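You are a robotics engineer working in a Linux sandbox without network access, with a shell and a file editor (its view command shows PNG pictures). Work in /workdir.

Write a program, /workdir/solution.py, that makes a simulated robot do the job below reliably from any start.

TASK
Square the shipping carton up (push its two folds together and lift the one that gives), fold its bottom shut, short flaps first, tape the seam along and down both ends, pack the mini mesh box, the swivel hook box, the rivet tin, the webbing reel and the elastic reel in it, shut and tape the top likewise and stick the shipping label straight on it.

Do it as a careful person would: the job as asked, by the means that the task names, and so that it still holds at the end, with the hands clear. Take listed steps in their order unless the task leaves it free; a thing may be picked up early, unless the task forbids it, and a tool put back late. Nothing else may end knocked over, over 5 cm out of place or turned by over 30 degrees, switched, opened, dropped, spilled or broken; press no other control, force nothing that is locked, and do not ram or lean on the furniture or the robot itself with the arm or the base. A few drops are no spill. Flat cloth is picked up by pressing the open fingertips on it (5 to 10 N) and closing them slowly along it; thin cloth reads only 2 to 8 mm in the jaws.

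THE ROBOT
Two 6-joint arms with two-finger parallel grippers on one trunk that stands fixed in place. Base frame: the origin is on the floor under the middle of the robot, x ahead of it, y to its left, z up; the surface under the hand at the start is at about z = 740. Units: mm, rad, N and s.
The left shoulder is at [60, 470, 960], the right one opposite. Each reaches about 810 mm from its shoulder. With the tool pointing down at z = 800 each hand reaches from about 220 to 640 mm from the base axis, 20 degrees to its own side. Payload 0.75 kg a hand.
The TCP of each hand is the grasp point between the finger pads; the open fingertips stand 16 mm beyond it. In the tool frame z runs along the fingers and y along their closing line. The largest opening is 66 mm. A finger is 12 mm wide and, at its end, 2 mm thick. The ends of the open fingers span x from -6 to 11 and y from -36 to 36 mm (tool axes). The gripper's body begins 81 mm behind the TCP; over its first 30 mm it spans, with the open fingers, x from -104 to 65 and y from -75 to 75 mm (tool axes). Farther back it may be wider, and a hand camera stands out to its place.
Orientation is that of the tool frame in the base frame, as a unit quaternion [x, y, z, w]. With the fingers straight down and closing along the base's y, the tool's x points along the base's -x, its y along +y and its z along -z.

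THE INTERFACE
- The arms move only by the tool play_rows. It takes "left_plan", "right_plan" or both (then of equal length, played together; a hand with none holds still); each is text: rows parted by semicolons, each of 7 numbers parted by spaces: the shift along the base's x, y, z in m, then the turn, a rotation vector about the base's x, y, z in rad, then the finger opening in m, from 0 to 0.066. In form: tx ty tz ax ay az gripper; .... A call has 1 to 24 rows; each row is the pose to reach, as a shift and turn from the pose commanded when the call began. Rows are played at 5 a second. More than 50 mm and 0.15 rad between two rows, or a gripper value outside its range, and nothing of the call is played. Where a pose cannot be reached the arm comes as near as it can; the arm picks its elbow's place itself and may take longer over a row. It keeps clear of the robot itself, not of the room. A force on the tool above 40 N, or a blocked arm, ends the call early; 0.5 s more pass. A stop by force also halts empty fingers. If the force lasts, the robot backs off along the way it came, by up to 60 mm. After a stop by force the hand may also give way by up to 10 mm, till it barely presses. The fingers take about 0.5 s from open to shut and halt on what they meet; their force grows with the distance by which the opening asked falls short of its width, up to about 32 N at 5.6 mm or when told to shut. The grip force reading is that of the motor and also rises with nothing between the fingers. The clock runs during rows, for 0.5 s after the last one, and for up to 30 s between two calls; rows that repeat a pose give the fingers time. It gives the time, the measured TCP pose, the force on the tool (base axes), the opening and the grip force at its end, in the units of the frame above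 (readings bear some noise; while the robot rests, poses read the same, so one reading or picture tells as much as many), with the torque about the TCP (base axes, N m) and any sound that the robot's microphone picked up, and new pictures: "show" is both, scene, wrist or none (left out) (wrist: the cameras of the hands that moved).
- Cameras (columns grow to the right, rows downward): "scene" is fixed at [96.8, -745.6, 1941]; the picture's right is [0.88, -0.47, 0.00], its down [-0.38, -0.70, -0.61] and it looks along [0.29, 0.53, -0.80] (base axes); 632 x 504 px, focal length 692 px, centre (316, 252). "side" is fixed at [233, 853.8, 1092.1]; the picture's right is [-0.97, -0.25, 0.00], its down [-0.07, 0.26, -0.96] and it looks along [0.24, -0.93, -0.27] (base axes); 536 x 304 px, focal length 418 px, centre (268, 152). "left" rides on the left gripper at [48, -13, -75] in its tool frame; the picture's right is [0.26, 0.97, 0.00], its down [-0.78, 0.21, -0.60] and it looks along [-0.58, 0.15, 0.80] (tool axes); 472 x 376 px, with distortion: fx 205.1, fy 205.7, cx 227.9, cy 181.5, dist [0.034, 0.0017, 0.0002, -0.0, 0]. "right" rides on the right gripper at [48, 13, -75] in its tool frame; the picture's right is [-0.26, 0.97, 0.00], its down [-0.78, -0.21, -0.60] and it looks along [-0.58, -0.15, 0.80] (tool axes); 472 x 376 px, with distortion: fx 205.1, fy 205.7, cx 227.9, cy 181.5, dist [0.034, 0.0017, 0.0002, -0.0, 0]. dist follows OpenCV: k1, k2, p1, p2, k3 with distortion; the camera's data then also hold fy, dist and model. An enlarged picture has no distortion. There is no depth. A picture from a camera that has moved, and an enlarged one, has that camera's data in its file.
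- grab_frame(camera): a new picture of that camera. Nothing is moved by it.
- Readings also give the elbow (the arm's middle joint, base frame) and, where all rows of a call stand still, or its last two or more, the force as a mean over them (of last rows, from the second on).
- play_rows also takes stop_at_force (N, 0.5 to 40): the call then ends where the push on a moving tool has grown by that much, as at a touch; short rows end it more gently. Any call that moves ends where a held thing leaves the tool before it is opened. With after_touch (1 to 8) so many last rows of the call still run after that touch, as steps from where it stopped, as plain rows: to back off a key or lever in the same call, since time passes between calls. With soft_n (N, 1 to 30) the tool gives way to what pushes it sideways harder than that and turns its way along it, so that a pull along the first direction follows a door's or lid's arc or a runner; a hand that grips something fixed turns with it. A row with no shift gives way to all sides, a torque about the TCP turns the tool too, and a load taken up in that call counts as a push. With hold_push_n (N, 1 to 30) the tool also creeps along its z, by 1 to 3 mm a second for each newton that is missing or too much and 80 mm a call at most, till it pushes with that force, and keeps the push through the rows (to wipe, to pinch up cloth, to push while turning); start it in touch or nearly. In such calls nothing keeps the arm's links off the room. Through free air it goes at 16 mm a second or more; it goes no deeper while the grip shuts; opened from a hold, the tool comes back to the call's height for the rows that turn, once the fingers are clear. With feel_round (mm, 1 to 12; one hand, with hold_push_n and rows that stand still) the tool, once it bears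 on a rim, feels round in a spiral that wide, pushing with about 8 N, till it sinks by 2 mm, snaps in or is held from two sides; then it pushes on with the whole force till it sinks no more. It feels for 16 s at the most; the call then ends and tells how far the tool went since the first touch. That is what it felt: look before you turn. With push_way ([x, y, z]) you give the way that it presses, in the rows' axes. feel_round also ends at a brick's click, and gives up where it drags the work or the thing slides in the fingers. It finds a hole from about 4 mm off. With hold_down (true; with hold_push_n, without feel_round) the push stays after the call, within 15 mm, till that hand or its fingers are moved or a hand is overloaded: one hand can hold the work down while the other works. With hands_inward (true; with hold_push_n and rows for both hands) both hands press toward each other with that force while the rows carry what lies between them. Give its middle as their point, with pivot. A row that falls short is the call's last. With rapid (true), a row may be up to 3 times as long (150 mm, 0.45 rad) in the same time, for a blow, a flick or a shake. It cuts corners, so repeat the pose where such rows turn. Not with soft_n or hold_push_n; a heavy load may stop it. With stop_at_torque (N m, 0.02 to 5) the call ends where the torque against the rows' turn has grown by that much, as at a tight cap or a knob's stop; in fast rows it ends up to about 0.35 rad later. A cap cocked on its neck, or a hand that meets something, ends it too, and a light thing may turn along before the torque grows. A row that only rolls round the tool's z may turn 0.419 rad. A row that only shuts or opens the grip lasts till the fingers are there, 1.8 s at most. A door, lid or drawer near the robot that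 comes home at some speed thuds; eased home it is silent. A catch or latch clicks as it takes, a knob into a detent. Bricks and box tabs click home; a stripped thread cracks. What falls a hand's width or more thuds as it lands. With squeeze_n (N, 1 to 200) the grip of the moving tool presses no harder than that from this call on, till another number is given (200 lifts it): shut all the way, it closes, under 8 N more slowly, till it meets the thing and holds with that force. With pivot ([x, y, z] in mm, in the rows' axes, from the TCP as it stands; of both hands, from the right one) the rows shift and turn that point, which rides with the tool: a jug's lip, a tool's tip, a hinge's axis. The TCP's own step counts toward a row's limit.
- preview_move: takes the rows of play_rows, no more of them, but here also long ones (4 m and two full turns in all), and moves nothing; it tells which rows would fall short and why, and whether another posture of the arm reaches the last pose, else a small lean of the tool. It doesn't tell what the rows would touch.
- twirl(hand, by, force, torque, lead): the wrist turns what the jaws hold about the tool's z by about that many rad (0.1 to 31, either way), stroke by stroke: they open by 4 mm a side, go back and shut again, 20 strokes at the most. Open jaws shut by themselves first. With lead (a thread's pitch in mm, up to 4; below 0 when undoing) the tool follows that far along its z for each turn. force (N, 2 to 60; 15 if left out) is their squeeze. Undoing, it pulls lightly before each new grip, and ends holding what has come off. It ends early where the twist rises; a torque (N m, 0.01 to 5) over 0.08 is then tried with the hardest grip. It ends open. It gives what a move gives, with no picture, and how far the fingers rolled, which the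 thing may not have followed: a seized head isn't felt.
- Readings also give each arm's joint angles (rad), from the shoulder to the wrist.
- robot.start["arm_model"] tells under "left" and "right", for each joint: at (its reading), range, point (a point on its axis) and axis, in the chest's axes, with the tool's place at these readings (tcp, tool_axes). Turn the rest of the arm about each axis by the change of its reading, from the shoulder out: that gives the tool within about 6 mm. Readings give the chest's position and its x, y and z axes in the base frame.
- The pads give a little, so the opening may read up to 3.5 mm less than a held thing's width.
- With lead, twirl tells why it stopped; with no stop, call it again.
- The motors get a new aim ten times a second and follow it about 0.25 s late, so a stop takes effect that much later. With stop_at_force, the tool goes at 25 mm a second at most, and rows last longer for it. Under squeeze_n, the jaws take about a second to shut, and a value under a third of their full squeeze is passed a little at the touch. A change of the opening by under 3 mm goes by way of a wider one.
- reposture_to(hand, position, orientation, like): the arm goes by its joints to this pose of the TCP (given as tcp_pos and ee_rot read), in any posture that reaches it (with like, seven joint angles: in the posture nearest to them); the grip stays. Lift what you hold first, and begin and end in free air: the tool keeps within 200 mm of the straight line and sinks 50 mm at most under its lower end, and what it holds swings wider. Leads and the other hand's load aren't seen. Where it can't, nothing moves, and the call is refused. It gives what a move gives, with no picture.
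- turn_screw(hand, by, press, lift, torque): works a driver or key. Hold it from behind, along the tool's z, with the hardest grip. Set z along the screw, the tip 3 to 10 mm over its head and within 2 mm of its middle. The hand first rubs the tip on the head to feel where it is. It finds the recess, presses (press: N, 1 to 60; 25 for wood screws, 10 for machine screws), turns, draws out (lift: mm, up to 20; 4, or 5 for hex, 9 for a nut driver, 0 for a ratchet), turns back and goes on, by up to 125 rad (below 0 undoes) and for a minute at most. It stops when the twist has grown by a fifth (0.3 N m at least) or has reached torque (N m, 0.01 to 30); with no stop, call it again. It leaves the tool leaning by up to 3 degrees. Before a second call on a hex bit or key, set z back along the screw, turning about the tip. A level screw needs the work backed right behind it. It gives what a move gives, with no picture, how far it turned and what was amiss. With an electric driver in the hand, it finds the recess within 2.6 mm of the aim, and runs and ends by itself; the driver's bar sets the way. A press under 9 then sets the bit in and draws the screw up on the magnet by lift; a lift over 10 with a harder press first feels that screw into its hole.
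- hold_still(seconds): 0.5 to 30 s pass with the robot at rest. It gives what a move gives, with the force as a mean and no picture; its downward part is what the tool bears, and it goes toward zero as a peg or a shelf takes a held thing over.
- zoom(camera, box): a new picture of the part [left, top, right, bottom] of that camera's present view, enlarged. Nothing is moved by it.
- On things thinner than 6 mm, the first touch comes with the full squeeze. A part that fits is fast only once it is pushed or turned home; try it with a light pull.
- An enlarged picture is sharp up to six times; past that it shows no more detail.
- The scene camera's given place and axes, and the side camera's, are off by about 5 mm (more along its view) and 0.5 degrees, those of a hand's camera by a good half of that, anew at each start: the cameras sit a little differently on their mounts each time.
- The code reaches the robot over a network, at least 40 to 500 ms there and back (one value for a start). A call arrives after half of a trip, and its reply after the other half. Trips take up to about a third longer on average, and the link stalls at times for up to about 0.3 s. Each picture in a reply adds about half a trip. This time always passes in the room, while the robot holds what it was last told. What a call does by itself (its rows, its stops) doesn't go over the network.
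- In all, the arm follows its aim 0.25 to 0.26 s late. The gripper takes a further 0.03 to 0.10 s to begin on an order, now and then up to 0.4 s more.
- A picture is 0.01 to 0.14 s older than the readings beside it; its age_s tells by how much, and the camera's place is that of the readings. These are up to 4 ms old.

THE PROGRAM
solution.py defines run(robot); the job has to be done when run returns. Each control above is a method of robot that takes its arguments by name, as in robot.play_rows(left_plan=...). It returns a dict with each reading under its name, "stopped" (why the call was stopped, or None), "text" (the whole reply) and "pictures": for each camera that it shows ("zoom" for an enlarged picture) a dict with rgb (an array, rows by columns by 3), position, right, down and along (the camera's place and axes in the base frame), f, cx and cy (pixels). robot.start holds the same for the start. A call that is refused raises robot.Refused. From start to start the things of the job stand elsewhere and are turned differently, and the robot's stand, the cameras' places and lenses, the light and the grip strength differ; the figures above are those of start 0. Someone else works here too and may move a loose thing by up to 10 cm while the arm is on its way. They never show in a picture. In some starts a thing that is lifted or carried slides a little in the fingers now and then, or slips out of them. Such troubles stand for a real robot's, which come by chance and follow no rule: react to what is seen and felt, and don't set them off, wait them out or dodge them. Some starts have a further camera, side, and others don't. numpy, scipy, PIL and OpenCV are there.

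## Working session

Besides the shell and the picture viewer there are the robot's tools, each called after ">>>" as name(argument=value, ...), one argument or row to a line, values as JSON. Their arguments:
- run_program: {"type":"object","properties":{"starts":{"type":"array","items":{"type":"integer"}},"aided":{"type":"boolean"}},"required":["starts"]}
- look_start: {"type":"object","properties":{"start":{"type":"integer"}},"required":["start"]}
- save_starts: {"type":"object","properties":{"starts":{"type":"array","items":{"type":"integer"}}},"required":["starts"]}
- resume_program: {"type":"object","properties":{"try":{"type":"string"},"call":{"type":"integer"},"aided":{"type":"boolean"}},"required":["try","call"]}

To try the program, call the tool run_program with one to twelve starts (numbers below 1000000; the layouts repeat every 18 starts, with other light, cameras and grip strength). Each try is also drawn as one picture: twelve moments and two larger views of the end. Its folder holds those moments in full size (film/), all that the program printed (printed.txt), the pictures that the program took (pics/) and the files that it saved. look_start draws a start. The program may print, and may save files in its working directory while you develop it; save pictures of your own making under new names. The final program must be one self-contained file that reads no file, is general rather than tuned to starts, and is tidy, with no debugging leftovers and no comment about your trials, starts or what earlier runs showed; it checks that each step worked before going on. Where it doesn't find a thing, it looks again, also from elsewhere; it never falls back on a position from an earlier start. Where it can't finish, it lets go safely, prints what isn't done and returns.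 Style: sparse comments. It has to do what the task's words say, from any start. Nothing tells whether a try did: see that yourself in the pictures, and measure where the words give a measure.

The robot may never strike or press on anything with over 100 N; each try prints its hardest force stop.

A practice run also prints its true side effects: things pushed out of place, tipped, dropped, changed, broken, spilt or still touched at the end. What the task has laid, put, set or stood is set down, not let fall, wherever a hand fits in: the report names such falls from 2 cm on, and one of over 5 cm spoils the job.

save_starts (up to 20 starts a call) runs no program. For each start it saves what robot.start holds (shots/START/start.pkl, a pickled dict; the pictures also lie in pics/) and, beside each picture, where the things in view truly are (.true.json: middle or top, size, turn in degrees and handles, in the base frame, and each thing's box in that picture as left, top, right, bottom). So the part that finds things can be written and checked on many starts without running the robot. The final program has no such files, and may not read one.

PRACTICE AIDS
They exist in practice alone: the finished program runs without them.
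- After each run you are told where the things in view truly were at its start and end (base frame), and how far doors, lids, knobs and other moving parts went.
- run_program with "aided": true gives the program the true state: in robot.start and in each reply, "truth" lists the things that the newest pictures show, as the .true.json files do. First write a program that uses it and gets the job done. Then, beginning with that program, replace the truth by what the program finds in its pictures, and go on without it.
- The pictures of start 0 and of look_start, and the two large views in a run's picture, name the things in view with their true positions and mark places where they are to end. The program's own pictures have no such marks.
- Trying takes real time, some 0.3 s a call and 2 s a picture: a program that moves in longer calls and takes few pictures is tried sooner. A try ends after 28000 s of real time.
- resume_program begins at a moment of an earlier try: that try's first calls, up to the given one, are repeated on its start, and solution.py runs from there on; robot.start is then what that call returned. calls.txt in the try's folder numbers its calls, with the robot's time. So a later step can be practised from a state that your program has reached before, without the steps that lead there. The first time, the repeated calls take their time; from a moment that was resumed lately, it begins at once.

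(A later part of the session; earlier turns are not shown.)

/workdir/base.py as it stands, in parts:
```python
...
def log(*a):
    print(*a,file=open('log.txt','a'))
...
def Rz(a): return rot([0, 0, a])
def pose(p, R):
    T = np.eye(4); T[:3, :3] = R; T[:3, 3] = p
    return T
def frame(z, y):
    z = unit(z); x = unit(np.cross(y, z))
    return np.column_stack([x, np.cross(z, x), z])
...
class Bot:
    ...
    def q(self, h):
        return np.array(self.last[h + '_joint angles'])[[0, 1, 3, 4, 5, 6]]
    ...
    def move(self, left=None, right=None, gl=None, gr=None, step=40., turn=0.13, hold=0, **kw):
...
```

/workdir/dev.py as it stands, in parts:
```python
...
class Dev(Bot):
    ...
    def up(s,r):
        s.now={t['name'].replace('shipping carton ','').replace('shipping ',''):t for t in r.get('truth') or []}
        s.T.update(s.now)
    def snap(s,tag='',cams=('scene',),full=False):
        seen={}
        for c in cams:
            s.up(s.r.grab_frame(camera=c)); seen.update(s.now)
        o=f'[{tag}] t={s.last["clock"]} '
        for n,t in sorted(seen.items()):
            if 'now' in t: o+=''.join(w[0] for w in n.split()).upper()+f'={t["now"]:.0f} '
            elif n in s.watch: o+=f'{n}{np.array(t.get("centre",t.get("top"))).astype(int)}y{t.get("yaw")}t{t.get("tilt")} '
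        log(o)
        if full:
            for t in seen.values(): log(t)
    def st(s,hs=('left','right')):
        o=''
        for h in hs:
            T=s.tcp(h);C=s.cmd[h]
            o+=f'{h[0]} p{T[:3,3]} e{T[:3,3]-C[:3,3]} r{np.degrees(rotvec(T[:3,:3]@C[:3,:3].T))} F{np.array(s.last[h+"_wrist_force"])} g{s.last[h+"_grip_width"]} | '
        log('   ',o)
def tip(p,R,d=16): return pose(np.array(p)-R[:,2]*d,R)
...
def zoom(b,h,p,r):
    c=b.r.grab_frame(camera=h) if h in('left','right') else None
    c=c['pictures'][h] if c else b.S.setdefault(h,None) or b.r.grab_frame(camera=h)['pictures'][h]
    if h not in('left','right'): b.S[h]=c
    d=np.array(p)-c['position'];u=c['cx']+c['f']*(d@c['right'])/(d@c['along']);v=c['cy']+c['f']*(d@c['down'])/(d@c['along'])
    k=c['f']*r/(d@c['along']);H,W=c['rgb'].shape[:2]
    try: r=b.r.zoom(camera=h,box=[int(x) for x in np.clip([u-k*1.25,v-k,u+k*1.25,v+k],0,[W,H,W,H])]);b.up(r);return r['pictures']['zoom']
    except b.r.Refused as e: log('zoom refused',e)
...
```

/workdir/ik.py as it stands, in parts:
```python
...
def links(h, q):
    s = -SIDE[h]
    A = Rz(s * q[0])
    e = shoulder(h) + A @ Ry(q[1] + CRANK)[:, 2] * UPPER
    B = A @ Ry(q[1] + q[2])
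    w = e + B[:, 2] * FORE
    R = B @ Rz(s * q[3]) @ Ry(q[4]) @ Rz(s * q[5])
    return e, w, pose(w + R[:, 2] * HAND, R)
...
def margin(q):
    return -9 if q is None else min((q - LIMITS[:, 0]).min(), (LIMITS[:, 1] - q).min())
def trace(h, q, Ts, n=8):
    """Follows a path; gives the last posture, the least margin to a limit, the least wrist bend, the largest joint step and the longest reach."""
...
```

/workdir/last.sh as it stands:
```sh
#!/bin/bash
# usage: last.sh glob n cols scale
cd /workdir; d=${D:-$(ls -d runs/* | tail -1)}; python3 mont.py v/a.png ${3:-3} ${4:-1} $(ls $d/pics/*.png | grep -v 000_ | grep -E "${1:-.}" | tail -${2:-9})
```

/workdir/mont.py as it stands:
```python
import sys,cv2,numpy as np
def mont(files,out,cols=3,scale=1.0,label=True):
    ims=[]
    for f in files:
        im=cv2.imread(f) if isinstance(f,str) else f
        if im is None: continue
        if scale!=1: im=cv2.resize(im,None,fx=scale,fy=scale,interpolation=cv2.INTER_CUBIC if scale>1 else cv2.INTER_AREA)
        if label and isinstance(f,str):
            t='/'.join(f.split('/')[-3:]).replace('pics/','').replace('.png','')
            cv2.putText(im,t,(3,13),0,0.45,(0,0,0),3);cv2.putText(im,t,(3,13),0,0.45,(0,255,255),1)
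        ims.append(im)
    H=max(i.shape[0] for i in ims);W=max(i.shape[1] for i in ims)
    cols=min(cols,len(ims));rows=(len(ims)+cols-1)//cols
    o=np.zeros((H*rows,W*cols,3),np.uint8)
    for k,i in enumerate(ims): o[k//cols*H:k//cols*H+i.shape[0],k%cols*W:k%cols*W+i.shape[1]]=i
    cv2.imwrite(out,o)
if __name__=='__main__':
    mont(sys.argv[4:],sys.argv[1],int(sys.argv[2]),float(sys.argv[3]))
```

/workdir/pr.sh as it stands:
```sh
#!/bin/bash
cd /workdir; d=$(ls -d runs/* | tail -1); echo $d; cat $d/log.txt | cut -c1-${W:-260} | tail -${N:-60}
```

View /workdir/v/a.png

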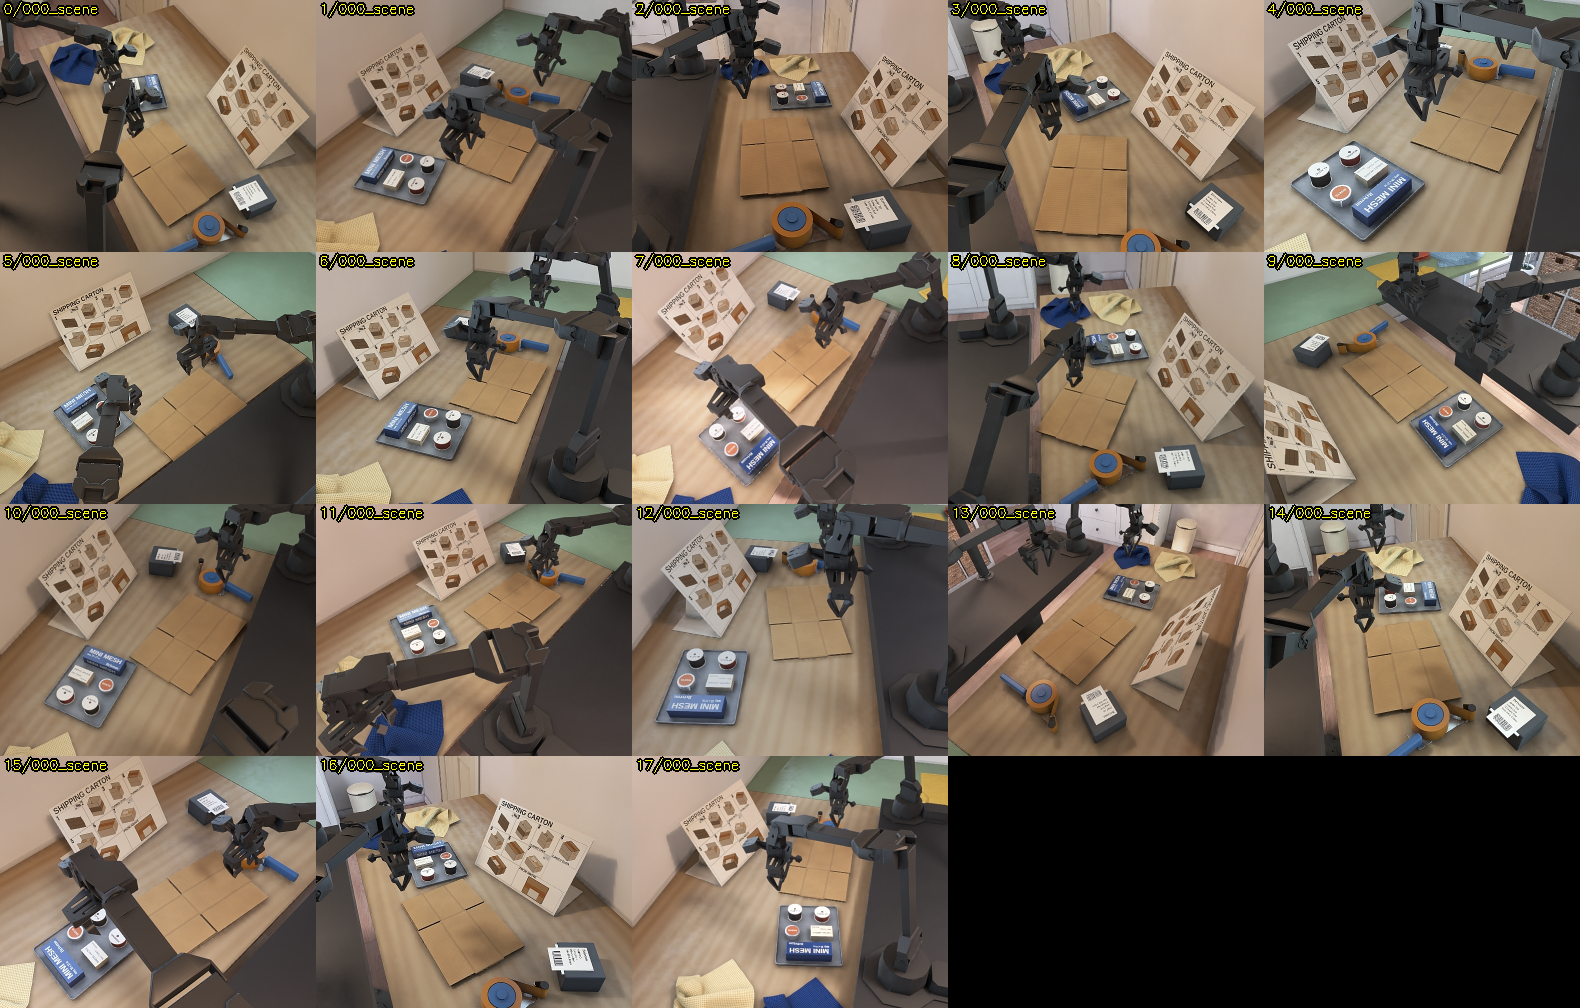

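```bash
cd /workdir; cat >> dev.py <<'E'
_play=Bot.play
def _p(s,rows,**kw):
    before={h:(s.cmd[h],s.q(h)) for h in rows}
    ok=_play(s,rows,**kw)
    with open('track.pkl','ab') as f:
        for h in rows: pickle.dump(dict(h=h,ok=ok,c0=before[h][0],q0=before[h][1],rows=[T for T,g in rows[h]],q=s.q(h),F=s.last[h+'_wrist_force'],M=s.last[h+'_moment'],g=s.last[h+'_grip_width']),f)
    return ok
Dev.play=_p
def _go(s,h,T,like=None):
    kw={} if like is None else dict(like=[float(x) for x in np.insert(like,2,0)])
    s.last=s.r.reposture_to(hand=h,position=list(T[:3,3]),orientation=list(Rot.from_matrix(T[:3,:3]).as_quat()),**kw);s.cmd[h]=T
    if s.last['stopped']: log('GO STOP',s.last['stopped'])
Dev.go=_go
rad=np.radians
def cframe(c): return pose([*c['centre'][:2],740],Rz(rad(c['yaw'])))
E
cat > sq.py <<'E'
from dev import *
def fork(th,t,w,push=0,down=0):
    """Right tool pose in the carton's frame with its fingertips astride the right fold."""
    th,t=rad(th),rad(t)
    R=np.array([122+170*np.cos(th),0,12-8*min(1,th/1.2)+170*np.sin(th)])
    a=w/np.cos(t) if th<np.pi/2-t else w*np.cos(t)+w*np.sin(t)/np.tan(th)
    e=np.array([np.cos(t),0,-np.sin(t)])
    return tip(R+[-a-push,0,-down]+e*w/2,frame([-np.sin(t),0,-np.cos(t)],-e))
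def stop(th,tau,z,push=0):
    th,tau=rad(th),rad(tau)
    u=-123+(z-8)/np.tan(max(th,.5))*(z>8)
    return tip([u-5*np.cos(tau)+push,0,z],frame([np.sin(tau),0,-np.cos(tau)],[0,1,0]))
E
cat > solution.py <<'E'
import sys
sys.path.insert(0,'/workdir')
from sq import *
def run(robot):
    b=Dev(robot);C=cframe(b.T['carton']);w=60
    L=lambda *a,**k:C@stop(*a,**k);R=lambda *a,**k:C@fork(*a,**k)
    l0,r0=L(0,5,3,-8),R(0,11,w,-6,-1)
    log(trace('left',b.q('left'),[up(l0,100),l0]),trace('right',b.q('right'),[up(r0,100),r0]))
    b.move(left=up(l0,120),right=up(r0,120),gl=40,gr=w);b.move(left=up(l0,25),right=up(r0,25));b.settle(left=up(l0,20),right=up(r0,20));b.st()
    b.settle(left=l0,right=r0,n=2);b.st();b.snap('set')
    zoom(b,'scene',(C@[290,0,10,1])[:3],80)
    b.S['C']=C;b.mark('set')
    b.move(left=L(0,5,1,10),right=R(0,11,w,14,2),step=4);b.st();b.snap('push')
    tt=lambda th:np.interp(th,[0,20,60,90,180],[11,14,40,45,0])
    ta=lambda th:np.interp(th,[0,40,95],[5,10,55]);zz=lambda th:np.interp(th,[0,35,95],[3,3,25])
    for ths in ([4,8,12,16,20],[25,30,35,40,45],[50,55,60,65,70]):
        b.move(left=[L(t,ta(t),zz(t),10) for t in ths],right=[R(t,tt(t),w,12,2) for t in ths],step=6,turn=.05);b.st();b.snap(ths[-1])
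    b.mark('70')
E
```

```text
(no output)
```

>>> run_program(
  starts=[13],
  aided=true,
)

```text
start 13: the program ran to its end; ended at 23 s after 20 calls; force stops 0; side effects: order carton left is still touched; order carton right is still touched; order carton back is still touched; picture: runs/019_start13/film.png
truly, at the start (base frame, mm): shipping carton middle [465.0, 38.0, 742.0], turned -100.0 degrees; mini mesh box middle [406.0, 343.0, 762.0], turned 97.0 degrees; shipping carton inside top [421.0, 46.0, 828.0], turned -100.0 degrees; swivel hook box middle [496.0, 309.0, 757.0], turned 97.0 degrees; rivet tin middle [484.0, 410.0, 756.0], turned 97.0 degrees; webbing reel middle [583.0, 314.0, 759.0], turned 97.0 degrees; elastic reel middle [571.0, 413.0, 765.0], turned 97.0 degrees; shipping label middle [672.0, -316.0, 815.0], turned -122.0 degrees; picking tray middle [496.0, 354.0, 746.0], turned 97.0 degrees; shipping carton back bottom flap middle [342.0, -112.0, 752.0], turned to 0.0 degrees (shut 90.0, open 0.0); shipping carton front bottom flap middle [373.0, 55.0, 742.0], turned to 0.0 degrees (shut 90.0, open 0.0); shipping carton back wall middle [435.0, -129.0, 752.0], turned to 178.0 degrees (shut 90.0, open 0.0); shipping carton left bottom flap middle [383.0, 89.0, 749.0], turned to 0.0 degrees (shut 90.0, open 0.0); shipping carton left wall middle [471.0, 73.0, 749.0], turned to 2.0 degrees (shut 90.0, open 0.0); shipping carton left top flap middle [560.0, 57.0, 749.0], turned to 0.0 degrees (shut 90.0, open 0.0); shipping carton back top flap middle [527.0, -146.0, 752.0], turned to 0.0 degrees (shut 90.0, open 0.0)
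truly, at the end (base frame, mm): shipping carton middle [489.0, 69.0, 804.0], turned -96.0 degrees; mini mesh box middle [406.0, 343.0, 762.0], turned 97.0 degrees; shipping carton inside top [454.0, 107.0, 886.0], turned -96.0 degrees; swivel hook box middle [496.0, 309.0, 757.0], turned 97.0 degrees; rivet tin middle [484.0, 410.0, 756.0], turned 97.0 degrees; webbing reel middle [583.0, 314.0, 759.0], turned 97.0 degrees; elastic reel middle [571.0, 413.0, 765.0], turned 97.0 degrees; shipping label middle [672.0, -316.0, 815.0], turned -122.0 degrees; shipping carton right wall middle [468.0, -118.0, 884.0], turned to 2.0 degrees (shut 90.0, open 0.0); shipping carton back wall middle [473.0, -83.0, 877.0], turned to 178.0 degrees (shut 90.0, open 0.0); shipping carton right bottom flap middle [379.0, -106.0, 889.0], turned to -0.1 degrees (shut 90.0, open 0.0); shipping carton back bottom flap middle [380.0, -71.0, 883.0], turned to 0.0 degrees (shut 90.0, open 0.0); shipping carton left wall middle [493.0, 104.0, 797.0], turned to 2.0 degrees (shut 90.0, open 0.0); shipping carton right top flap middle [557.0, -130.0, 879.0], turned to -0.1 degrees (shut 90.0, open 0.0); shipping carton back top flap middle [566.0, -96.0, 872.0], turned to 0.1 degrees (shut 90.0, open 0.0); shipping carton left top flap middle [582.0, 92.0, 791.0], turned to 0.0 degrees (shut 90.0, open 0.0)
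truly, parts that move: shipping carton back bottom flap turns from 90 (shut) to 0 (open) degrees: 0 at the start, 0 to 0 on the way, 0 at the end; shipping carton front bottom flap turns from 90 (shut) to 0 (open) degrees: 0 at the start, 0 to 0 on the way, 0 at the end; shipping carton back wall turns from 90 (shut) to 0 (open) degrees: 178 at the start, 178 to 178 on the way, 178 at the end; shipping carton left bottom flap turns from 90 (shut) to 0 (open) degrees: 0 at the start, 0 to 0 on the way, 0 at the end; shipping carton left wall turns from 90 (shut) to 0 (open) degrees: 2 at the start, 2 to 2 on the way, 2 at the end; shipping carton left top flap turns from 90 (shut) to 0 (open) degrees: 0 at the start, 0 to 0 on the way, 0 at the end; shipping carton back top flap turns from 90 (shut) to 0 (open) degrees: 0 at the start, 0 to 0.1 on the way, 0.1 at the end; shipping carton right top flap turns from 90 (shut) to 0 (open) degrees: -0 at the start, -0.1 to -0 on the way, -0.1 at the end
```

```bash
cd /workdir; ./pr.sh; ./last.sh 'zoom|scene' 6 3 0.7
```

```text
runs/019_start13
(array([ 0.6,  0.8,  1.3,  0.1,  1. , -1.2]), np.float64(0.39), np.float64(0.97), np.float64(0.19), 524) (array([0.5, 0.6, 1.9, 0.3, 0.6, 0.5]), np.float64(0.55), np.float64(0.61), np.float64(0.23), 544)
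    l p[487.7 173.9 777. ] e[-0.9  3.5  0.5] r[-0.8  1.4  0.1] F[-2.7  1.7  1.6] g39.9 | r p[ 417.1 -228.2  781.8] e[-7.4 -2.1  4.3] r[ 0.4  0.  -0.1] F[-3.8 -2.5  2.5] g59.8 | 
    l p[488.  174.4 758.6] e[-2.4  5.3  1.5] r[-0.1  1.9  0.3] F[-5.6  3.9  2.3] g39.9 | r p[ 420.1 -228.7  763.2] e[-5.1 -5.   5.1] r[ 0.3  0.2 -0.5] F[-3.  -2.9  2. ] g59.8 | 
[set] t=8.7 BBF=0 BTF=0 BW=178 carton[464  39 745]y-100.0t2 FTF=0 LBF=0 LTF=0 LW=2 
MARK set t 10.0 call 11
    l p[488.  167.3 756.6] e[ 2.3 11.7 -0.3] r[ 0.2  1.3 -0.1] F[-5.1  7.1  3.9] g40.0 | r p[ 418.9 -220.7  763.1] e[ -2.8 -13.1   3.1] r[-0.   0.4 -1. ] F[-5.8 -8.6  5.4] g61.0 | 
[push] t=11.7 BBF=0 BW=178 carton[464  38 745]y-100.0t2 LBF=0 LTF=0 LW=2 RBF=0 RTF=0 RW=2 
    l p[490.4 168.3 755.9] e[ 4.6 12.1 -3. ] r[0.4 1.2 0.3] F[ 6.5 -0.2  3.4] g40.0 | r p[ 417.9 -218.8  800.5] e[ -5.3 -19.6 -13.6] r[-1.4  1.9 -1. ] F[-1.1 -5.2 -5.5] g61.3 | 
[20] t=14.4 BBF=0 BW=178 carton[466  38 755]y-101.0t4 LBF=0 LTF=0 LW=2 RBF=0 RTF=0 RW=2 
    l p[498.2 188.6 756. ] e[12.1 30.7 -6.2] r[ 1.1  1.2 -0.1] F[5.7 8.3 4.7] g40.4 | r p[ 446.1 -202.3  846.7] e[ 14.9 -48.5 -17. ] r[-2.7  1.8 -3.6] F[ -2.4 -19.7  -1.5] g63.0 | 
[45] t=18.6 BBF=0 BW=178 carton[480  60 767]y-98.0t9 LBF=0 LTF=0 LW=2 RBF=0 RTF=0 RW=2 
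    l p[500.2 188.3 763.6] e[13.8 28.8 -5.4] r[0.8 0.2 1.2] F[ 3.3  8.1 -3.2] g40.0 | r p[ 451.4 -124.6  893.9] e[ 11.  -22.9   0.1] r[-0.4  0.  -2.5] F[ -7.6 -12.6   4.9] g60.4 | 
[70] t=21.7 BBF=0 BTF=0 BW=178 carton[489  69 804]y-96.0t23 LTF=0 LW=2 RBF=-0 RTF=-0 RW=2 
MARK 70 t 22.9 call 20
```

View /workdir/v/a.png

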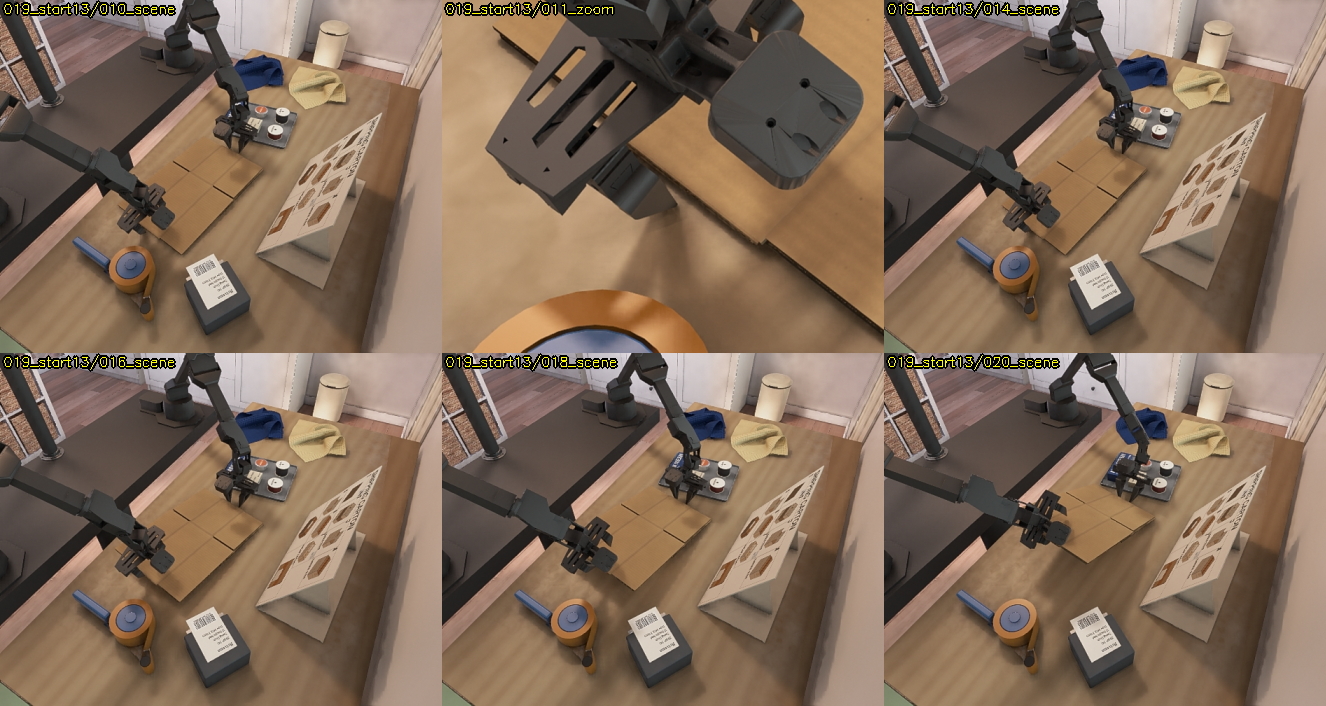

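```bash
cd /workdir; for r in 007 008 009; do echo == $r; cat runs/${r}*/solution.py | tail -n +4; cat runs/${r}*/log.txt runs/${r}*/printed.txt 2>/dev/null| cut -c1-200 | sed 's/BBF=[-0-9]* //;s/BTF=[-0-9]* //;s/LBF=[-0-9]* //;s/LTF=[-0-9]* //;s/RBF=[-0-9]* //;s/RTF=[-0-9]* //' | head -24; done
```

```text
== 007
def run(robot):
    b=Dev(robot)
    c=b.T['carton'];a=np.radians(c['yaw']);u=np.array([np.cos(a),np.sin(a),0]);v=np.cross(Z,u);o=np.array(c['centre']);o[2]=740
    t=np.radians(45)
    RL=frame(u*np.sin(t)-Z*np.cos(t),v); RR=frame(-u*np.sin(t)-Z*np.cos(t),-v)
    L=lambda s,z:tip(o+u*s+Z*z,RL); R=lambda s,z:tip(o+u*s+Z*z,RR)
    b.move(left=L(-135,120),right=R(305,120),gl=40,gr=40);b.st()
    b.move(left=L(-135,15),right=R(305,15),step=25);b.st()
    b.move(left=L(-135,0),right=R(305,0),step=8);b.st()
    b.snap('down',('scene','left','right'))
    b.move(left=L(-120,0),right=R(285,0),step=5);b.st()
    b.snap('push',('scene','left','right'))
    for ph in (5,10,20,35,50,65,80,90,97):
        p=np.radians(ph)
        b.move(right=R(112+166*np.cos(p),160*np.sin(p)),step=10);b.st()
        b.snap(ph)
    b.move(right=R(200,200),step=20);b.snap('rel')
    robot.hold_still(seconds=5);b.snap('5s')
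    l p[429.5 179.7 870.7] e[-3.9  2.4 -0.6] r[-0.2  1.3 -0.5] F[-5.1  0.5  2.1] g39.8 | r p[ 436.6 -286.   874. ] e[-4.9 -0.7  2.7] r[0.2 1.7 0.5] F[-5.3 -0.8  1.4] g40.1 | 
    l p[427.  179.1 768.1] e[-6.4  1.8  1.8] r[-0.4  1.5 -0.8] F[-3.7  1.4  3. ] g39.8 | r p[ 439.  -276.6  786.2] e[-2.5  8.7 19.9] r[ 1.5  1.7 -0. ] F[-10.6   0.3  26.7] g40.1 | 
STOP clock: 6.2
left_tcp_pos: [427.2, 179.4, 763.8]
left_ee_rot: [0.648, 0.655, -0.283, 0.268]
left_wrist_force: [-1.6, 2.3, 4.5]
left_moment: [0.05, -0.15, 0.2]
left_grip_width: 39.3
left_grasp_force: 0.0
left_joint angles: [0.379, 0.684, 0.0, 1.883, 1.325, 0.764, -2.285]
left_elbow: [280.4, 384.4, 1155.5]
right_tcp_pos: [446.7, -277.7, 787.6]
right_ee_rot: [-0.648, 0.649, 0.287, 0.277]
right_wrist_force: [6.1, 0.9, 0.9]
right_moment: [-0.5, -0.02, 0.08]
right_grip_width: 40.1
right_grasp_force: 0.2
right_joint angles: [0.119, 0.614, 0.0, 1.923, 1.147, 0.923, -2.335]
right_elbow: [282.4, -445.8, 1171.0]
left joints allow a turn about the tool's z of: [0.698, -5.236]
right joints allow a turn about the tool's z of: [5.236, -0.698]
chest position: [-0.1, 0.2, 959.8]
chest axes: [[1.0, 0.0, 0.0002], [0.0, 1.0, -0.0001], [-0.0002, 0.0001, 1.0]]
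stops so far: 1, the hardest at 40 N
== 008
def run(robot):
    b=Dev(robot)
    c=b.T['carton'];a=np.radians(c['yaw']);u=np.array([np.cos(a),np.sin(a),0]);v=np.cross(Z,u);o=np.array(c['centre']);o[2]=740
    L=lambda s,z,t=20:tip(o+u*s+Z*z,frame(u*np.sin(np.radians(t))-Z*np.cos(np.radians(t)),v))
    R=lambda s,z,t=20:tip(o+u*s+Z*z,frame(-u*np.sin(np.radians(t))-Z*np.cos(np.radians(t)),-v))
    b.move(left=L(-140,120),right=R(308,120),gl=40,gr=40)
    b.move(left=L(-140,15),right=R(308,15),step=25);b.st()
    b.move(left=L(-140,-5),right=R(308,-5),step=8);b.st()
    b.snap('down',('left','right'))
    b.move(left=L(-120,-3),right=R(280,-3),step=5);b.st()
    b.snap('push',('scene','left','right'))
    for ph in (6,12,20,35,50,65,80,90,97):
        p=np.radians(ph)
        b.move(left=L(-120,-3,20+min(ph,70)*0.45),right=R(112+170*np.cos(p),166*np.sin(p),20+ph*.4),step=10);b.st()
        b.snap(ph)
    b.move(right=R(200,200,60),step=20);b.snap('rel')
    robot.hold_still(seconds=5);b.snap('5s')
    l p[431.6 178.1 773.9] e[-1.9  1.6  3.9] r[-0.4  0.9 -0.4] F[ 0.4 -0.5  2.4] g39.8 | r p[ 440.  -282.1  777.1] e[-1.5  0.3  7.1] r[0.5 1.2 0.5] F[1.3 0.  2. ] g40.1 | 
    l p[432.5 178.1 761.9] e[-1.   1.6 11.9] r[-0.8  0.9 -0.1] F[-8.3  6.9 19.6] g38.8 | r p[ 440.9 -282.4  762.7] e[-0.6  0.  12.7] r[0.8 1.  0.4] F[-4.3 -3.6 15.6] g38.5 | 
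[down] t=6.0 BW=178 blue tape gun[ 414 -403  769]y16.0t0 carton[436  31 742]y-89.0t0 label[ 646 -401  815]y-83.0t0 LW=2 RW=2 
STOP stopped in row 6 (left hand): the force on the tool passed its limit at 40 N (the readings are from after the stop); the commanded pose is now the mea
    l p[433.2 176.1 762.3] e[0. 0. 0.] r[0. 0. 0.] F[-0.5  1.7  6.4] g40.3 | r p[ 441.3 -280.7  763.2] e[0. 0. 0.] r[0. 0. 0.] F[-1.8 -1.1  7.4] g39.0 | 
[push] t=8.1 BW=178 blue tape gun[ 414 -403  769]y16.0t0 carton[436  31 742]y-89.0t0 label[ 646 -401  815]y-83.0t0 LW=2 RW=2 
    l p[446.  167.  762.8] e[12.2  9.8 11. ] r[-0.7 -1.2  1.6] F[-3.4  7.6 15.3] g40.3 | r p[ 441.9 -267.7  765. ] e[  0.9 -11.6  -7.1] r[-0.4  0.5 -1.2] F[ 0.2 -4.  -1.9] g40.1 | 
[6] t=9.8 BW=178 blue tape gun[ 414 -403  769]y16.0t0 carton[437  34 743]y-88.0t0 label[ 646 -401  815]y-83.0t0 LW=2 RW=2 
    l p[449.5 165.5 763.1] e[15.7  7.7 11.6] r[-0.8 -1.6  1.6] F[ 2.5  6.  13.7] g40.3 | r p[ 444.9 -269.4  778.1] e[  3.9 -15.4 -10.9] r[-1.2  0.5 -1.4] F[ 5.3 -4.9 -5.2] g40.1 | 
[12] t=11.1 BW=178 blue tape gun[ 414 -403  769]y16.0t0 carton[440  32 746]y-88.0t1 label[ 646 -401  815]y-83.0t0 LW=2 RW=2 
    l p[451.3 168.8 763.4] e[17.5 10.1 12.4] r[-1.  -1.5  2.5] F[ 1.6  7.1 15.9] g40.3 | r p[ 447.1 -266.5  799.6] e[  6.2 -18.3 -11.3] r[-1.2  0.3 -1.5] F[ 3.9 -6.7 -3.7] g40.1 | 
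[20] t=12.5 BW=177 blue tape gun[ 414 -403  769]y16.0t0 carton[440  34 751]y-88.0t4 label[ 646 -401  815]y-83.0t0 LW=3 RW=3 
    l p[452.9 171.7 763.6] e[19.2 11.4 13.6] r[-1.  -1.3  3. ] F[-1.5  9.1 17.3] g40.9 | r p[ 448.7 -251.9  837. ] e[  8.2 -22.7 -11.5] r[-1.2 -0.1 -2.1] F[ 0.4 -8.2 -2.1] g40.1 | 
[35] t=14.3 BW=154 carton[439  35 743]y-89.0t1 label[ 646 -401  815]y-83.0t0 LW=26 RW=26 
    l p[454.4 174.9 763.2] e[20.7 13.1 14.4] r[-0.9 -1.4  3.6] F[-0.8 10.4 17.7] g40.9 | r p[ 455.8 -230.9  871.6] e[ 15.8 -30.4  -7.8] r[-1.3 -0.6 -2.8] F[ -2.4 -12.5   4.4] g40.3 | 
[50] t=16.1 BW=140 carton[439  36 744]y-89.0t1 label[ 646 -401  815]y-83.0t0 LW=40 RW=40 
    l p[455.9 177.5 762.6] e[22.2 14.4 15.2] r[-1.2 -0.8  3.8] F[-1.  11.8 18. ] g40.9 | r p[ 460.7 -189.7  911. ] e[ 21.3 -25.4   9.4] r[ 0.4 -1.9 -3.3] F[ -6.7 -15.   17.8] g40.6 | 
[65] t=17.9 BW=119 carton[441  36 745]y-88.0t1 label[ 646 -401  815]y-83.0t0 LW=61 RW=61 
    l p[456.2 178.3 762.5] e[22.5 14.8 15.5] r[-1.3 -1.   4. ] F[-1.3 11.4 18.1] g40.9 | r p[ 459.7 -136.5  933.2] e[ 21.  -13.4  19.9] r[ 1.6 -1.6 -3.8] F[-2.  -7.1 17.2] g39.8 | 
[80] t=19.7 BW=98 carton[441  36 745]y-88.0t2 label[ 646 -401  815]y-83.0t0 LW=82 RW=82 
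    l p[456.1 178.3 762.6] e[22.4 14.8 15.6] r[-1.4 -1.1  4. ] F[-1.7 10.8 18.5] g40.9 | r p[442.8 -98.6 914.9] e[ 4.6 -4.4 -0. ] r[-0.3 -0.7 -0.6] F[-2.3 -3.5  2.3] g40.1 | 
[90] t=21.1 BW=84 carton[436  35 746]y-90.0t2 label[ 646 -401  815]y-83.0t0 LW=96 RW=96 
    l p[456.1 178.4 762.6] e[22.4 14.9 15.6] r[-1.4 -1.1  3.8] F[-2.1 12.  16.6] g40.9 | r p[449.5 -87.9 911.3] e[ 11.7 -13.9  -1.8] r[-0.5 -0.6 -2.2] F[-3.8 -9.7  3.8] g40.0 | 
[97] t=22.4 BW=79 carton[439  36 746]y-89.0t2 label[ 646 -401  815]y-83.0t0 LW=101 RW=101 
== 009
def run(robot):
    b=Dev(robot)
    c=b.T['carton'];a=np.radians(c['yaw']);u=np.array([np.cos(a),np.sin(a),0]);v=np.cross(Z,u);o=np.array(c['centre']);o[2]=740
    b.S['f']=o,u,v
    L=lambda s,z,t=20:tip(o+u*s+Z*z,frame(u*np.sin(np.radians(t))-Z*np.cos(np.radians(t)),v))
    R=lambda s,z,t=20:tip(o+u*s+Z*z,frame(-u*np.sin(np.radians(t))-Z*np.cos(np.radians(t)),-v))
    b.move(left=L(-140,120),right=R(308,120),gl=40,gr=40)
    b.move(left=L(-140,15),right=R(308,15),step=25)
    b.move(left=L(-140,4),right=R(308,4),step=8);b.st()
    b.move(left=L(-115,4),right=R(275,6),step=5);b.st()
    def arc(phs):
        b.move(left=[L(-115,2,20+min(ph,70)*0.45) for ph in phs],right=[R(112+165*np.cos(np.radians(ph)),160*np.sin(np.radians(ph)),20+min(ph,100)*.4) for ph in phs],step=10);b.st()
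        b.snap(phs[-1])
    arc([6,12,20,35,50,60]);arc([50,40,30,20,10]);arc([20,35,50,65,80,90]);b.mark('90')
    arc([80,65,50,35,20,10]);arc([20,35,50,65,80,90]);robot.hold_still(seconds=30);arc([80,65,50,35,20,10])
    arc([20,35,50,65,80,90,100,110]);arc([100,80,65,50,35,20])
    arc([35,50,65,80,90,100,110,120]);arc([100,80,65,50,35,20])
    l p[430.8 177.8 762.8] e[-2.7  1.3  3.8] r[-0.3  1.2 -0.2] F[-0.2  0.   2.7] g39.8 | r p[ 439.6 -282.2  765.7] e[-1.9  0.2  6.7] r[0.7 1.6 0.5] F[-0.2  0.6  2.2] g40.1 | 
    l p[439.7 170.5 762.1] e[ 5.8 19.   3.1] r[0.  1.4 1.6] F[-6.4 10.2  5.2] g39.6 | r p[ 437.3 -260.7  763.9] e[ -3.6 -11.3   2.9] r[ 0.3  2.2 -1.1] F[-4.6 -6.2  2.8] g40.1 | 
    l p[458.8 185.6 763.2] e[25.  27.9 10.3] r[-0.5 -0.7  3.4] F[ 1.8 13.5 14.5] g39.8 | r p[ 448.2 -195.2  887.2] e[  8.6 -20.6  -2.9] r[-0.5  2.  -2.2] F[-1.9 -8.3  3.2] g40.0 | 
[60] t=12.6 BW=127 carton[449  45 744]y-90.0t1 LW=54 RW=53 
    l p[452.5 175.9 762.9] e[18.6 23.3  6.3] r[-0.6 -0.3  2.7] F[ 0.9  7.9 10.2] g39.2 | r p[ 440.7 -256.5  788.3] e[-0.2 -6.5  5.9] r[ 0.8  1.6 -0.6] F[-1.7 -2.5  2. ] g40.1 | 
[10] t=16.5 BW=167 carton[447  42 742]y-90.0t0 LW=13 RW=13 
    l p[450.6 174.1 762.7] e[16.8 15.6 10.7] r[-1.1 -0.6  2.3] F[ 1.   6.5 10.8] g40.0 | r p[436.3 -99.6 909.4] e[-1.9 -5.4  0.5] r[-0.3  1.7  0.5] F[-5.5 -4.   1.2] g40.1 | 
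[90] t=23.2 BW=151 carton[441  47 806]y-89.0t29 LW=29 RW=29 
MARK 90 t 24.5 call 13
    l p[443.8 160.9 766.2] e[9.9 8.3 9.6] r[-1.4  0.2  1.8] F[-1.1  3.7 12.2] g40.1 | r p[ 440.9 -257.   788.2] e[-0.  -7.   5.8] r[ 0.7  1.9 -1. ] F[-1.3 -2.3  2.4] g40.1 | 
[10] t=31.0 BW=155 carton[441  30 742]y-89.0t0 LW=25 
    l p[447.8 169.6 762.5] e[14.  11.1 10.5] r[-0.9 -0.7  1.3] F[3.  4.4 9.2] g40.1 | r p[ 437.4 -101.5  908.9] e[-0.8 -7.3 -0. ] r[-0.5  1.7  0.6] F[-4.7 -3.5  0.7] g40.1 | 
[90] t=37.6 BW=152 carton[437  44 802]y-89.0t31 LW=28 RW=28 
    l p[440.8 158.9 765.5] e[6.9 6.3 8.9] r[-1.3  0.4  1.4] F[-3.7  3.9 11. ] g40.1 | r p[ 440.1 -254.8  787.5] e[-0.8 -4.8  5.1] r[ 0.8  1.7 -0.4] F[-1.9 -3.   2.2] g39.8 | 
[10] t=74.9 BW=150 carton[438  26 742]y-89.0t0 FTF=1 LW=30 
    l p[449.6 175.7 762.4] e[15.8 17.2 10.4] r[-1.  -0.2  2. ] F[-2.6 10.2 14.3] g39.5 | r p[486.7 -91.8 915.7] e[ 49.5 -53.4  17.3] r[ 0.6 -2.6 -4.8] F[ -6.8 -29.7  19.3] g40.2 | 
[110] t=82.8 BW=158 carton[449  52 807]y-84.0t33 LW=22 RW=22 
STOP stopped in row 1 (right hand): the arm was blocked (hand on something outside); the commanded pose is now the measured one
    l p[449.8 176.  762.8] e[0. 0. 0.] r[0. 0. 0.] F[-2.3  0.5  1.5] g39.7 | r p[489.1 -92.7 915.9] e[0. 0. 0.] r[0. 0. 0.] F[2.6 0.7 0.6] g40.2 | 
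[20] t=83.7 BW=158 carton[450  52 807]y-84.0t33 LW=22 RW=22 
STOP stopped in row 19 (right hand): the arm was blocked (hand on something outside); the commanded pose is now the measured one
    l p[468.8 193.1 762.9] e[0. 0. 0.] r[0. 0. 0.] F[-0.6  2.   2.6] g39.9 | r p[492.6 -83.5 903.8] e[0. 0. 0.] r[0. 0. 0.] F[ 5.5  2.5 -2.4] g40.2 | 
[120] t=93.7 BW=155 carton[469  67 801]y-84.0t30 LW=25 RW=25 
    l p[444.  158.4 765.3] e[10.1  4.7  9.3] r[-1.  -0.5  1.5] F[-0.3  6.1 13. ] g40.3 | r p[ 440.4 -242.2  824.6] e[-0.4  1.3 15.7] r[ 1.3 -0.3  0.1] F[ 1.3 -0.3  2. ] g40.2 | 
```

```bash
cd /workdir
cat > sq.py <<'E'
from dev import *
def fork(th,t,w,push=0,down=0):
    th,t=rad(th),rad(t)
    R=np.array([122+170*np.cos(th),0,12-8*min(1,th/1.2)+170*np.sin(th)])
    a=w/np.cos(t) if th<np.pi/2-t else w*np.cos(t)+w*np.sin(t)/np.tan(th)
    e=np.array([np.cos(t),0,-np.sin(t)])
    return tip(R+[-a-push,0,-down]+e*w/2,frame([-np.sin(t),0,-np.cos(t)],-e))
def stop(tau,u,z):
    """Left tool pose with the fingertips' leading corner at u and their lowest corner at z."""
    tau=rad(tau)
    return tip([u-6*np.cos(tau),0,z+6*np.sin(tau)],frame([np.sin(tau),0,-np.cos(tau)],[0,1,0]))
E
cat > solution.py <<'E'
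import sys
sys.path.insert(0,'/workdir')
from sq import *
def run(robot):
    b=Dev(robot);C=cframe(b.T['carton']);w=50
    L=lambda *a,**k:C@stop(*a,**k);R=lambda *a,**k:C@fork(*a,**k)
    l0,r0=L(20,-130,0),R(0,20,w,-8,-7)
    b.move(left=up(l0,120),right=up(r0,120),gl=40,gr=w);b.move(left=up(l0,25),right=up(r0,25));b.settle(left=up(l0,20),right=up(r0,20));b.st()
    b.move(left=up(b.cmd['left'],-30),right=up(b.cmd['right'],-22),step=5);b.st();b.snap('set')
    b.S['C']=C;b.mark('set')
    b.move(right=R(0,20,w,18,-3),step=4);b.st();b.snap('push')
    tt=lambda th:np.interp(th,[0,20,60,90,180],[20,20,40,45,0])
    ta=lambda th:np.interp(th,[0,40,95],[20,20,55])
    for ths in ([4,8,12,16],[20,25,30],[35,40,45],[50,55,60],[65,70,75,80],[85,90,95]):
        b.move(left=[L(ta(t),-112,-7) for t in ths],right=[R(t,tt(t),w,22,0) for t in ths],step=6,turn=.05);b.st();b.snap(ths[-1])
    b.mark('95')
E
```

```text
(no output)
```

>>> run_program(
  starts=[13],
  aided=true,
)

```text
start 13: the program ran to its end; ended at 28 s after 23 calls; force stops 1, the hardest at 40 N; side effects: order hooks is still touched; picture: runs/020_start13/film.png
truly, at the start (base frame, mm): shipping carton middle [465.0, 38.0, 742.0], turned -100.0 degrees; mini mesh box middle [406.0, 343.0, 762.0], turned 97.0 degrees; shipping carton inside top [421.0, 46.0, 828.0], turned -100.0 degrees; swivel hook box middle [496.0, 309.0, 757.0], turned 97.0 degrees; rivet tin middle [484.0, 410.0, 756.0], turned 97.0 degrees; webbing reel middle [583.0, 314.0, 759.0], turned 97.0 degrees; elastic reel middle [571.0, 413.0, 765.0], turned 97.0 degrees; shipping label middle [672.0, -316.0, 815.0], turned -122.0 degrees; picking tray middle [496.0, 354.0, 746.0], turned 97.0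 degrees; shipping carton back bottom flap middle [342.0, -112.0, 752.0], turned to 0.0 degrees (shut 90.0, open 0.0); shipping carton front bottom flap middle [373.0, 55.0, 742.0], turned to 0.0 degrees (shut 90.0, open 0.0); shipping carton back wall middle [435.0, -129.0, 752.0], turned to 178.0 degrees (shut 90.0, open 0.0); shipping carton left bottom flap middle [383.0, 89.0, 749.0], turned to 0.0 degrees (shut 90.0, open 0.0); shipping carton left wall middle [471.0, 73.0, 749.0], turned to 2.0 degrees (shut 90.0, open 0.0); shipping carton left top flap middle [560.0, 57.0, 749.0], turned to 0.0 degrees (shut 90.0, open 0.0); shipping carton back top flap middle [527.0, -146.0, 752.0], turned to 0.0 degrees (shut 90.0, open 0.0)
truly, at the end (base frame, mm): shipping carton middle [470.0, 61.0, 742.0], turned -101.0 degrees; mini mesh box middle [406.0, 343.0, 762.0], turned 97.0 degrees; shipping carton inside top [426.0, 69.0, 828.0], turned -101.0 degrees; swivel hook box middle [496.0, 308.0, 757.0], turned 97.0 degrees; rivet tin middle [484.0, 410.0, 756.0], turned 97.0 degrees; webbing reel middle [583.0, 314.0, 759.0], turned 97.0 degrees; elastic reel middle [571.0, 413.0, 765.0], turned 97.0 degrees; shipping label middle [672.0, -316.0, 815.0], turned -122.0 degrees; shipping carton left wall middle [477.0, 95.0, 749.0], turned to 2.0 degrees (shut 90.0, open 0.0); shipping carton left top flap middle [565.0, 78.0, 749.0], turned to 0.0 degrees (shut 90.0, open 0.0); shipping carton left bottom flap middle [389.0, 113.0, 749.0], turned to 0.0 degrees (shut 90.0, open 0.0); shipping carton front top flap middle [562.0, 43.0, 742.0], turned to 0.0 degrees (shut 90.0, open 0.0); shipping carton front bottom flap middle [378.0, 79.0, 742.0], turned to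 0.0 degrees (shut 90.0, open 0.0); shipping carton back wall middle [437.0, -106.0, 752.0], turned to 178.0 degrees (shut 90.0, open 0.0); shipping carton back bottom flap middle [345.0, -88.0, 752.0], turned to 0.0 degrees (shut 90.0, open 0.0); shipping carton back top flap middle [529.0, -124.0, 752.0], turned to 0.0 degrees (shut 90.0, open 0.0)
truly, parts that move: shipping carton back bottom flap turns from 90 (shut) to 0 (open) degrees: 0 at the start, 0 to 0 on the way, 0 at the end; shipping carton front bottom flap turns from 90 (shut) to 0 (open) degrees: 0 at the start, 0 to 0 on the way, 0 at the end; shipping carton back wall turns from 90 (shut) to 0 (open) degrees: 178 at the start, 178 to 178 on the way, 178 at the end; shipping carton left bottom flap turns from 90 (shut) to 0 (open) degrees: 0 at the start, 0 to 0 on the way, 0 at the end; shipping carton left wall turns from 90 (shut) to 0 (open) degrees: 2 at the start, 2 to 2 on the way, 2 at the end; shipping carton left top flap turns from 90 (shut) to 0 (open) degrees: 0 at the start, 0 to 0 on the way, 0 at the end; shipping carton back top flap turns from 90 (shut) to 0 (open) degrees: 0 at the start, 0 to 0 on the way, 0 at the end; shipping carton right top flap turns from 90 (shut) to 0 (open) degrees: -0 at the start, -0 to -0 on the way, -0 at the end
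```

```bash
cd /workdir; sed -i "s/if 'now' in t: o+=/if 'now' in t:\n                if 'flap' not in n or abs(t['now'])>1.5: o+=/" dev.py; ./pr.sh | sed 's/[A-Z][BT]F=-\?[01] //g'; ./last.sh 'zoom|scene' 3 3 0.7
```

```text
runs/020_start13
    l p[489.5 177.9 776.4] e[0.5 2.8 3. ] r[-0.9  1.1  0.1] F[ 1.5 -0.6  2.6] g39.9 | r p[ 417.3 -234.5  784.4] e[-7.2 -1.3  3.8] r[ 0.3  0.3 -0.2] F[-4.8 -2.3  1.6] g49.8 | 
    l p[489.7 179.1 756.6] e[ 0.7  4.  13.2] r[-1.   1.2  0.3] F[-5.8  6.4 19.2] g41.5 | r p[ 418.8 -234.8  765.9] e[-5.7 -1.6  7.3] r[ 0.7  0.2 -0.4] F[-4.3 -3.1  9.4] g50.0 | 
[set] t=8.7 BW=178 carton[465  38 742]y-100.0t0 LW=2 
MARK set t 9.9 call 8
STOP stopped in row 7 (right hand): the force on the tool passed its limit at 40 N (the readings are from after the stop); the commanded pose is now the me
    l p[489.  178.9 756.4] e[ 0.   3.8 13. ] r[-1.   1.5  0.5] F[-3.7  2.   4.5] g40.3 | r p[ 421.2 -231.6  766.5] e[0. 0. 0.] r[0. 0. 0.] F[-1.7  0.2  3.8] g54.2 | 
[push] t=12.0 BW=178 carton[465  38 742]y-100.0t0 LW=2 
    l p[488.  163.1 765.2] e[ 1.6  3.9 15.1] r[-0.9  1.   0.2] F[-7.   2.4  1.6] g40.2 | r p[ 420.2 -202.5  791.8] e[ -3.3  -5.  -11.7] r[-0.6  1.3 -0.4] F[-1.4 -0.1 -3.9] g50.2 | 
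[16] t=14.9 BW=178 carton[470  61 742]y-101.0t0 LW=2 
    l p[488.2 162.9 765.3] e[ 1.8  3.7 15.2] r[-0.9  1.   0.2] F[-6.8  2.9  1.6] g40.2 | r p[ 422.4 -185.2  825.2] e[ -4.1  -5.1 -12.2] r[-0.9  1.2 -0.3] F[ 0.3  0.5 -3.5] g50.2 | 
[30] t=17.1 BW=178 carton[470  61 742]y-101.0t0 LW=2 
    l p[488.4 161.8 765.4] e[ 1.9  1.9 15.3] r[-1.   0.7  0.3] F[ 3.6 -1.4  1.1] g40.2 | r p[ 429.5 -154.5  854.7] e[ -2.4  -4.8 -12.3] r[-0.9  1.3 -0.8] F[ 0.5 -0.1 -3.3] g50.2 | 
[45] t=19.6 BW=178 carton[470  61 742]y-101.0t0 LW=2 
    l p[492.  163.  768.3] e[ 5.2  1.2 18.6] r[-1.2  0.4  0.5] F[ 0.1 -1.   1.7] g40.2 | r p[ 436.1 -120.6  881.5] e[-1.5 -3.4 -6.9] r[-0.6  1.1 -0.5] F[-3.3 -1.9 -0.6] g50.2 | 
[60] t=21.9 BW=178 carton[470  61 742]y-101.0t0 LW=2 
    l p[491.3 165.8 766.6] e[ 4.1  2.1 18.1] r[-0.9  0.8  0.5] F[-0.8  0.4  2.5] g40.2 | r p[445.6 -79.9 902.8] e[ 0.8 -3.4 -3.1] r[-0.3  0.4 -0.5] F[-5.7 -3.8  1.4] g50.2 | 
[80] t=24.1 BW=178 carton[470  61 742]y-101.0t0 LW=2 
    l p[494.8 165.1 777.8] e[ 7.5  0.5 30.7] r[-1.2  2.   2.1] F[-5.1  2.8 19.8] g40.2 | r p[453.4 -45.  903.9] e[ 2.4 -3.7 -4.4] r[-0.1  0.2 -0.9] F[-6.3 -4.3  1.1] g50.2 | 
[95] t=26.4 BW=178 carton[470  61 742]y-101.0t0 LW=2 
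MARK 95 t 27.5 call 23
```

```bash
cd /workdir; cat > solution.py <<'E'
import sys
sys.path.insert(0,'/workdir')
from sq import *
def run(robot):
    b=Dev(robot);rng=np.random.default_rng(int(robot.start['left_tcp_pos'][0]))
    q={h:b.q(h) for h in SIDE}
    for k in range(70):
        T={}
        for h in SIDE:
            while True:
                s=[.5,.03,.1,.03,.01][k%5]
                q2=q[h]+rng.normal(size=6)*s*[.5,.8,.8,1.5,1,1.5];P=links(h,q2)[2]
                if not(margin(q2)>.15 and q2[4]>.5 and P[2,3]>900 and P[2,3]<1150 and 280<P[0,3]<560 and 130<P[1,3]*SIDE[h]<500 and P[2,2]<-.3): continue
                r=trace(h,q[h],[P])
                if r[1]>.1 and r[2]>.4 and r[4]<590: break
            q[h]=q2;T[h]=P
        b.move(**T,step=[40,10,20,4,10][k%5],turn=.1)
E
```

```text
(no output)
```

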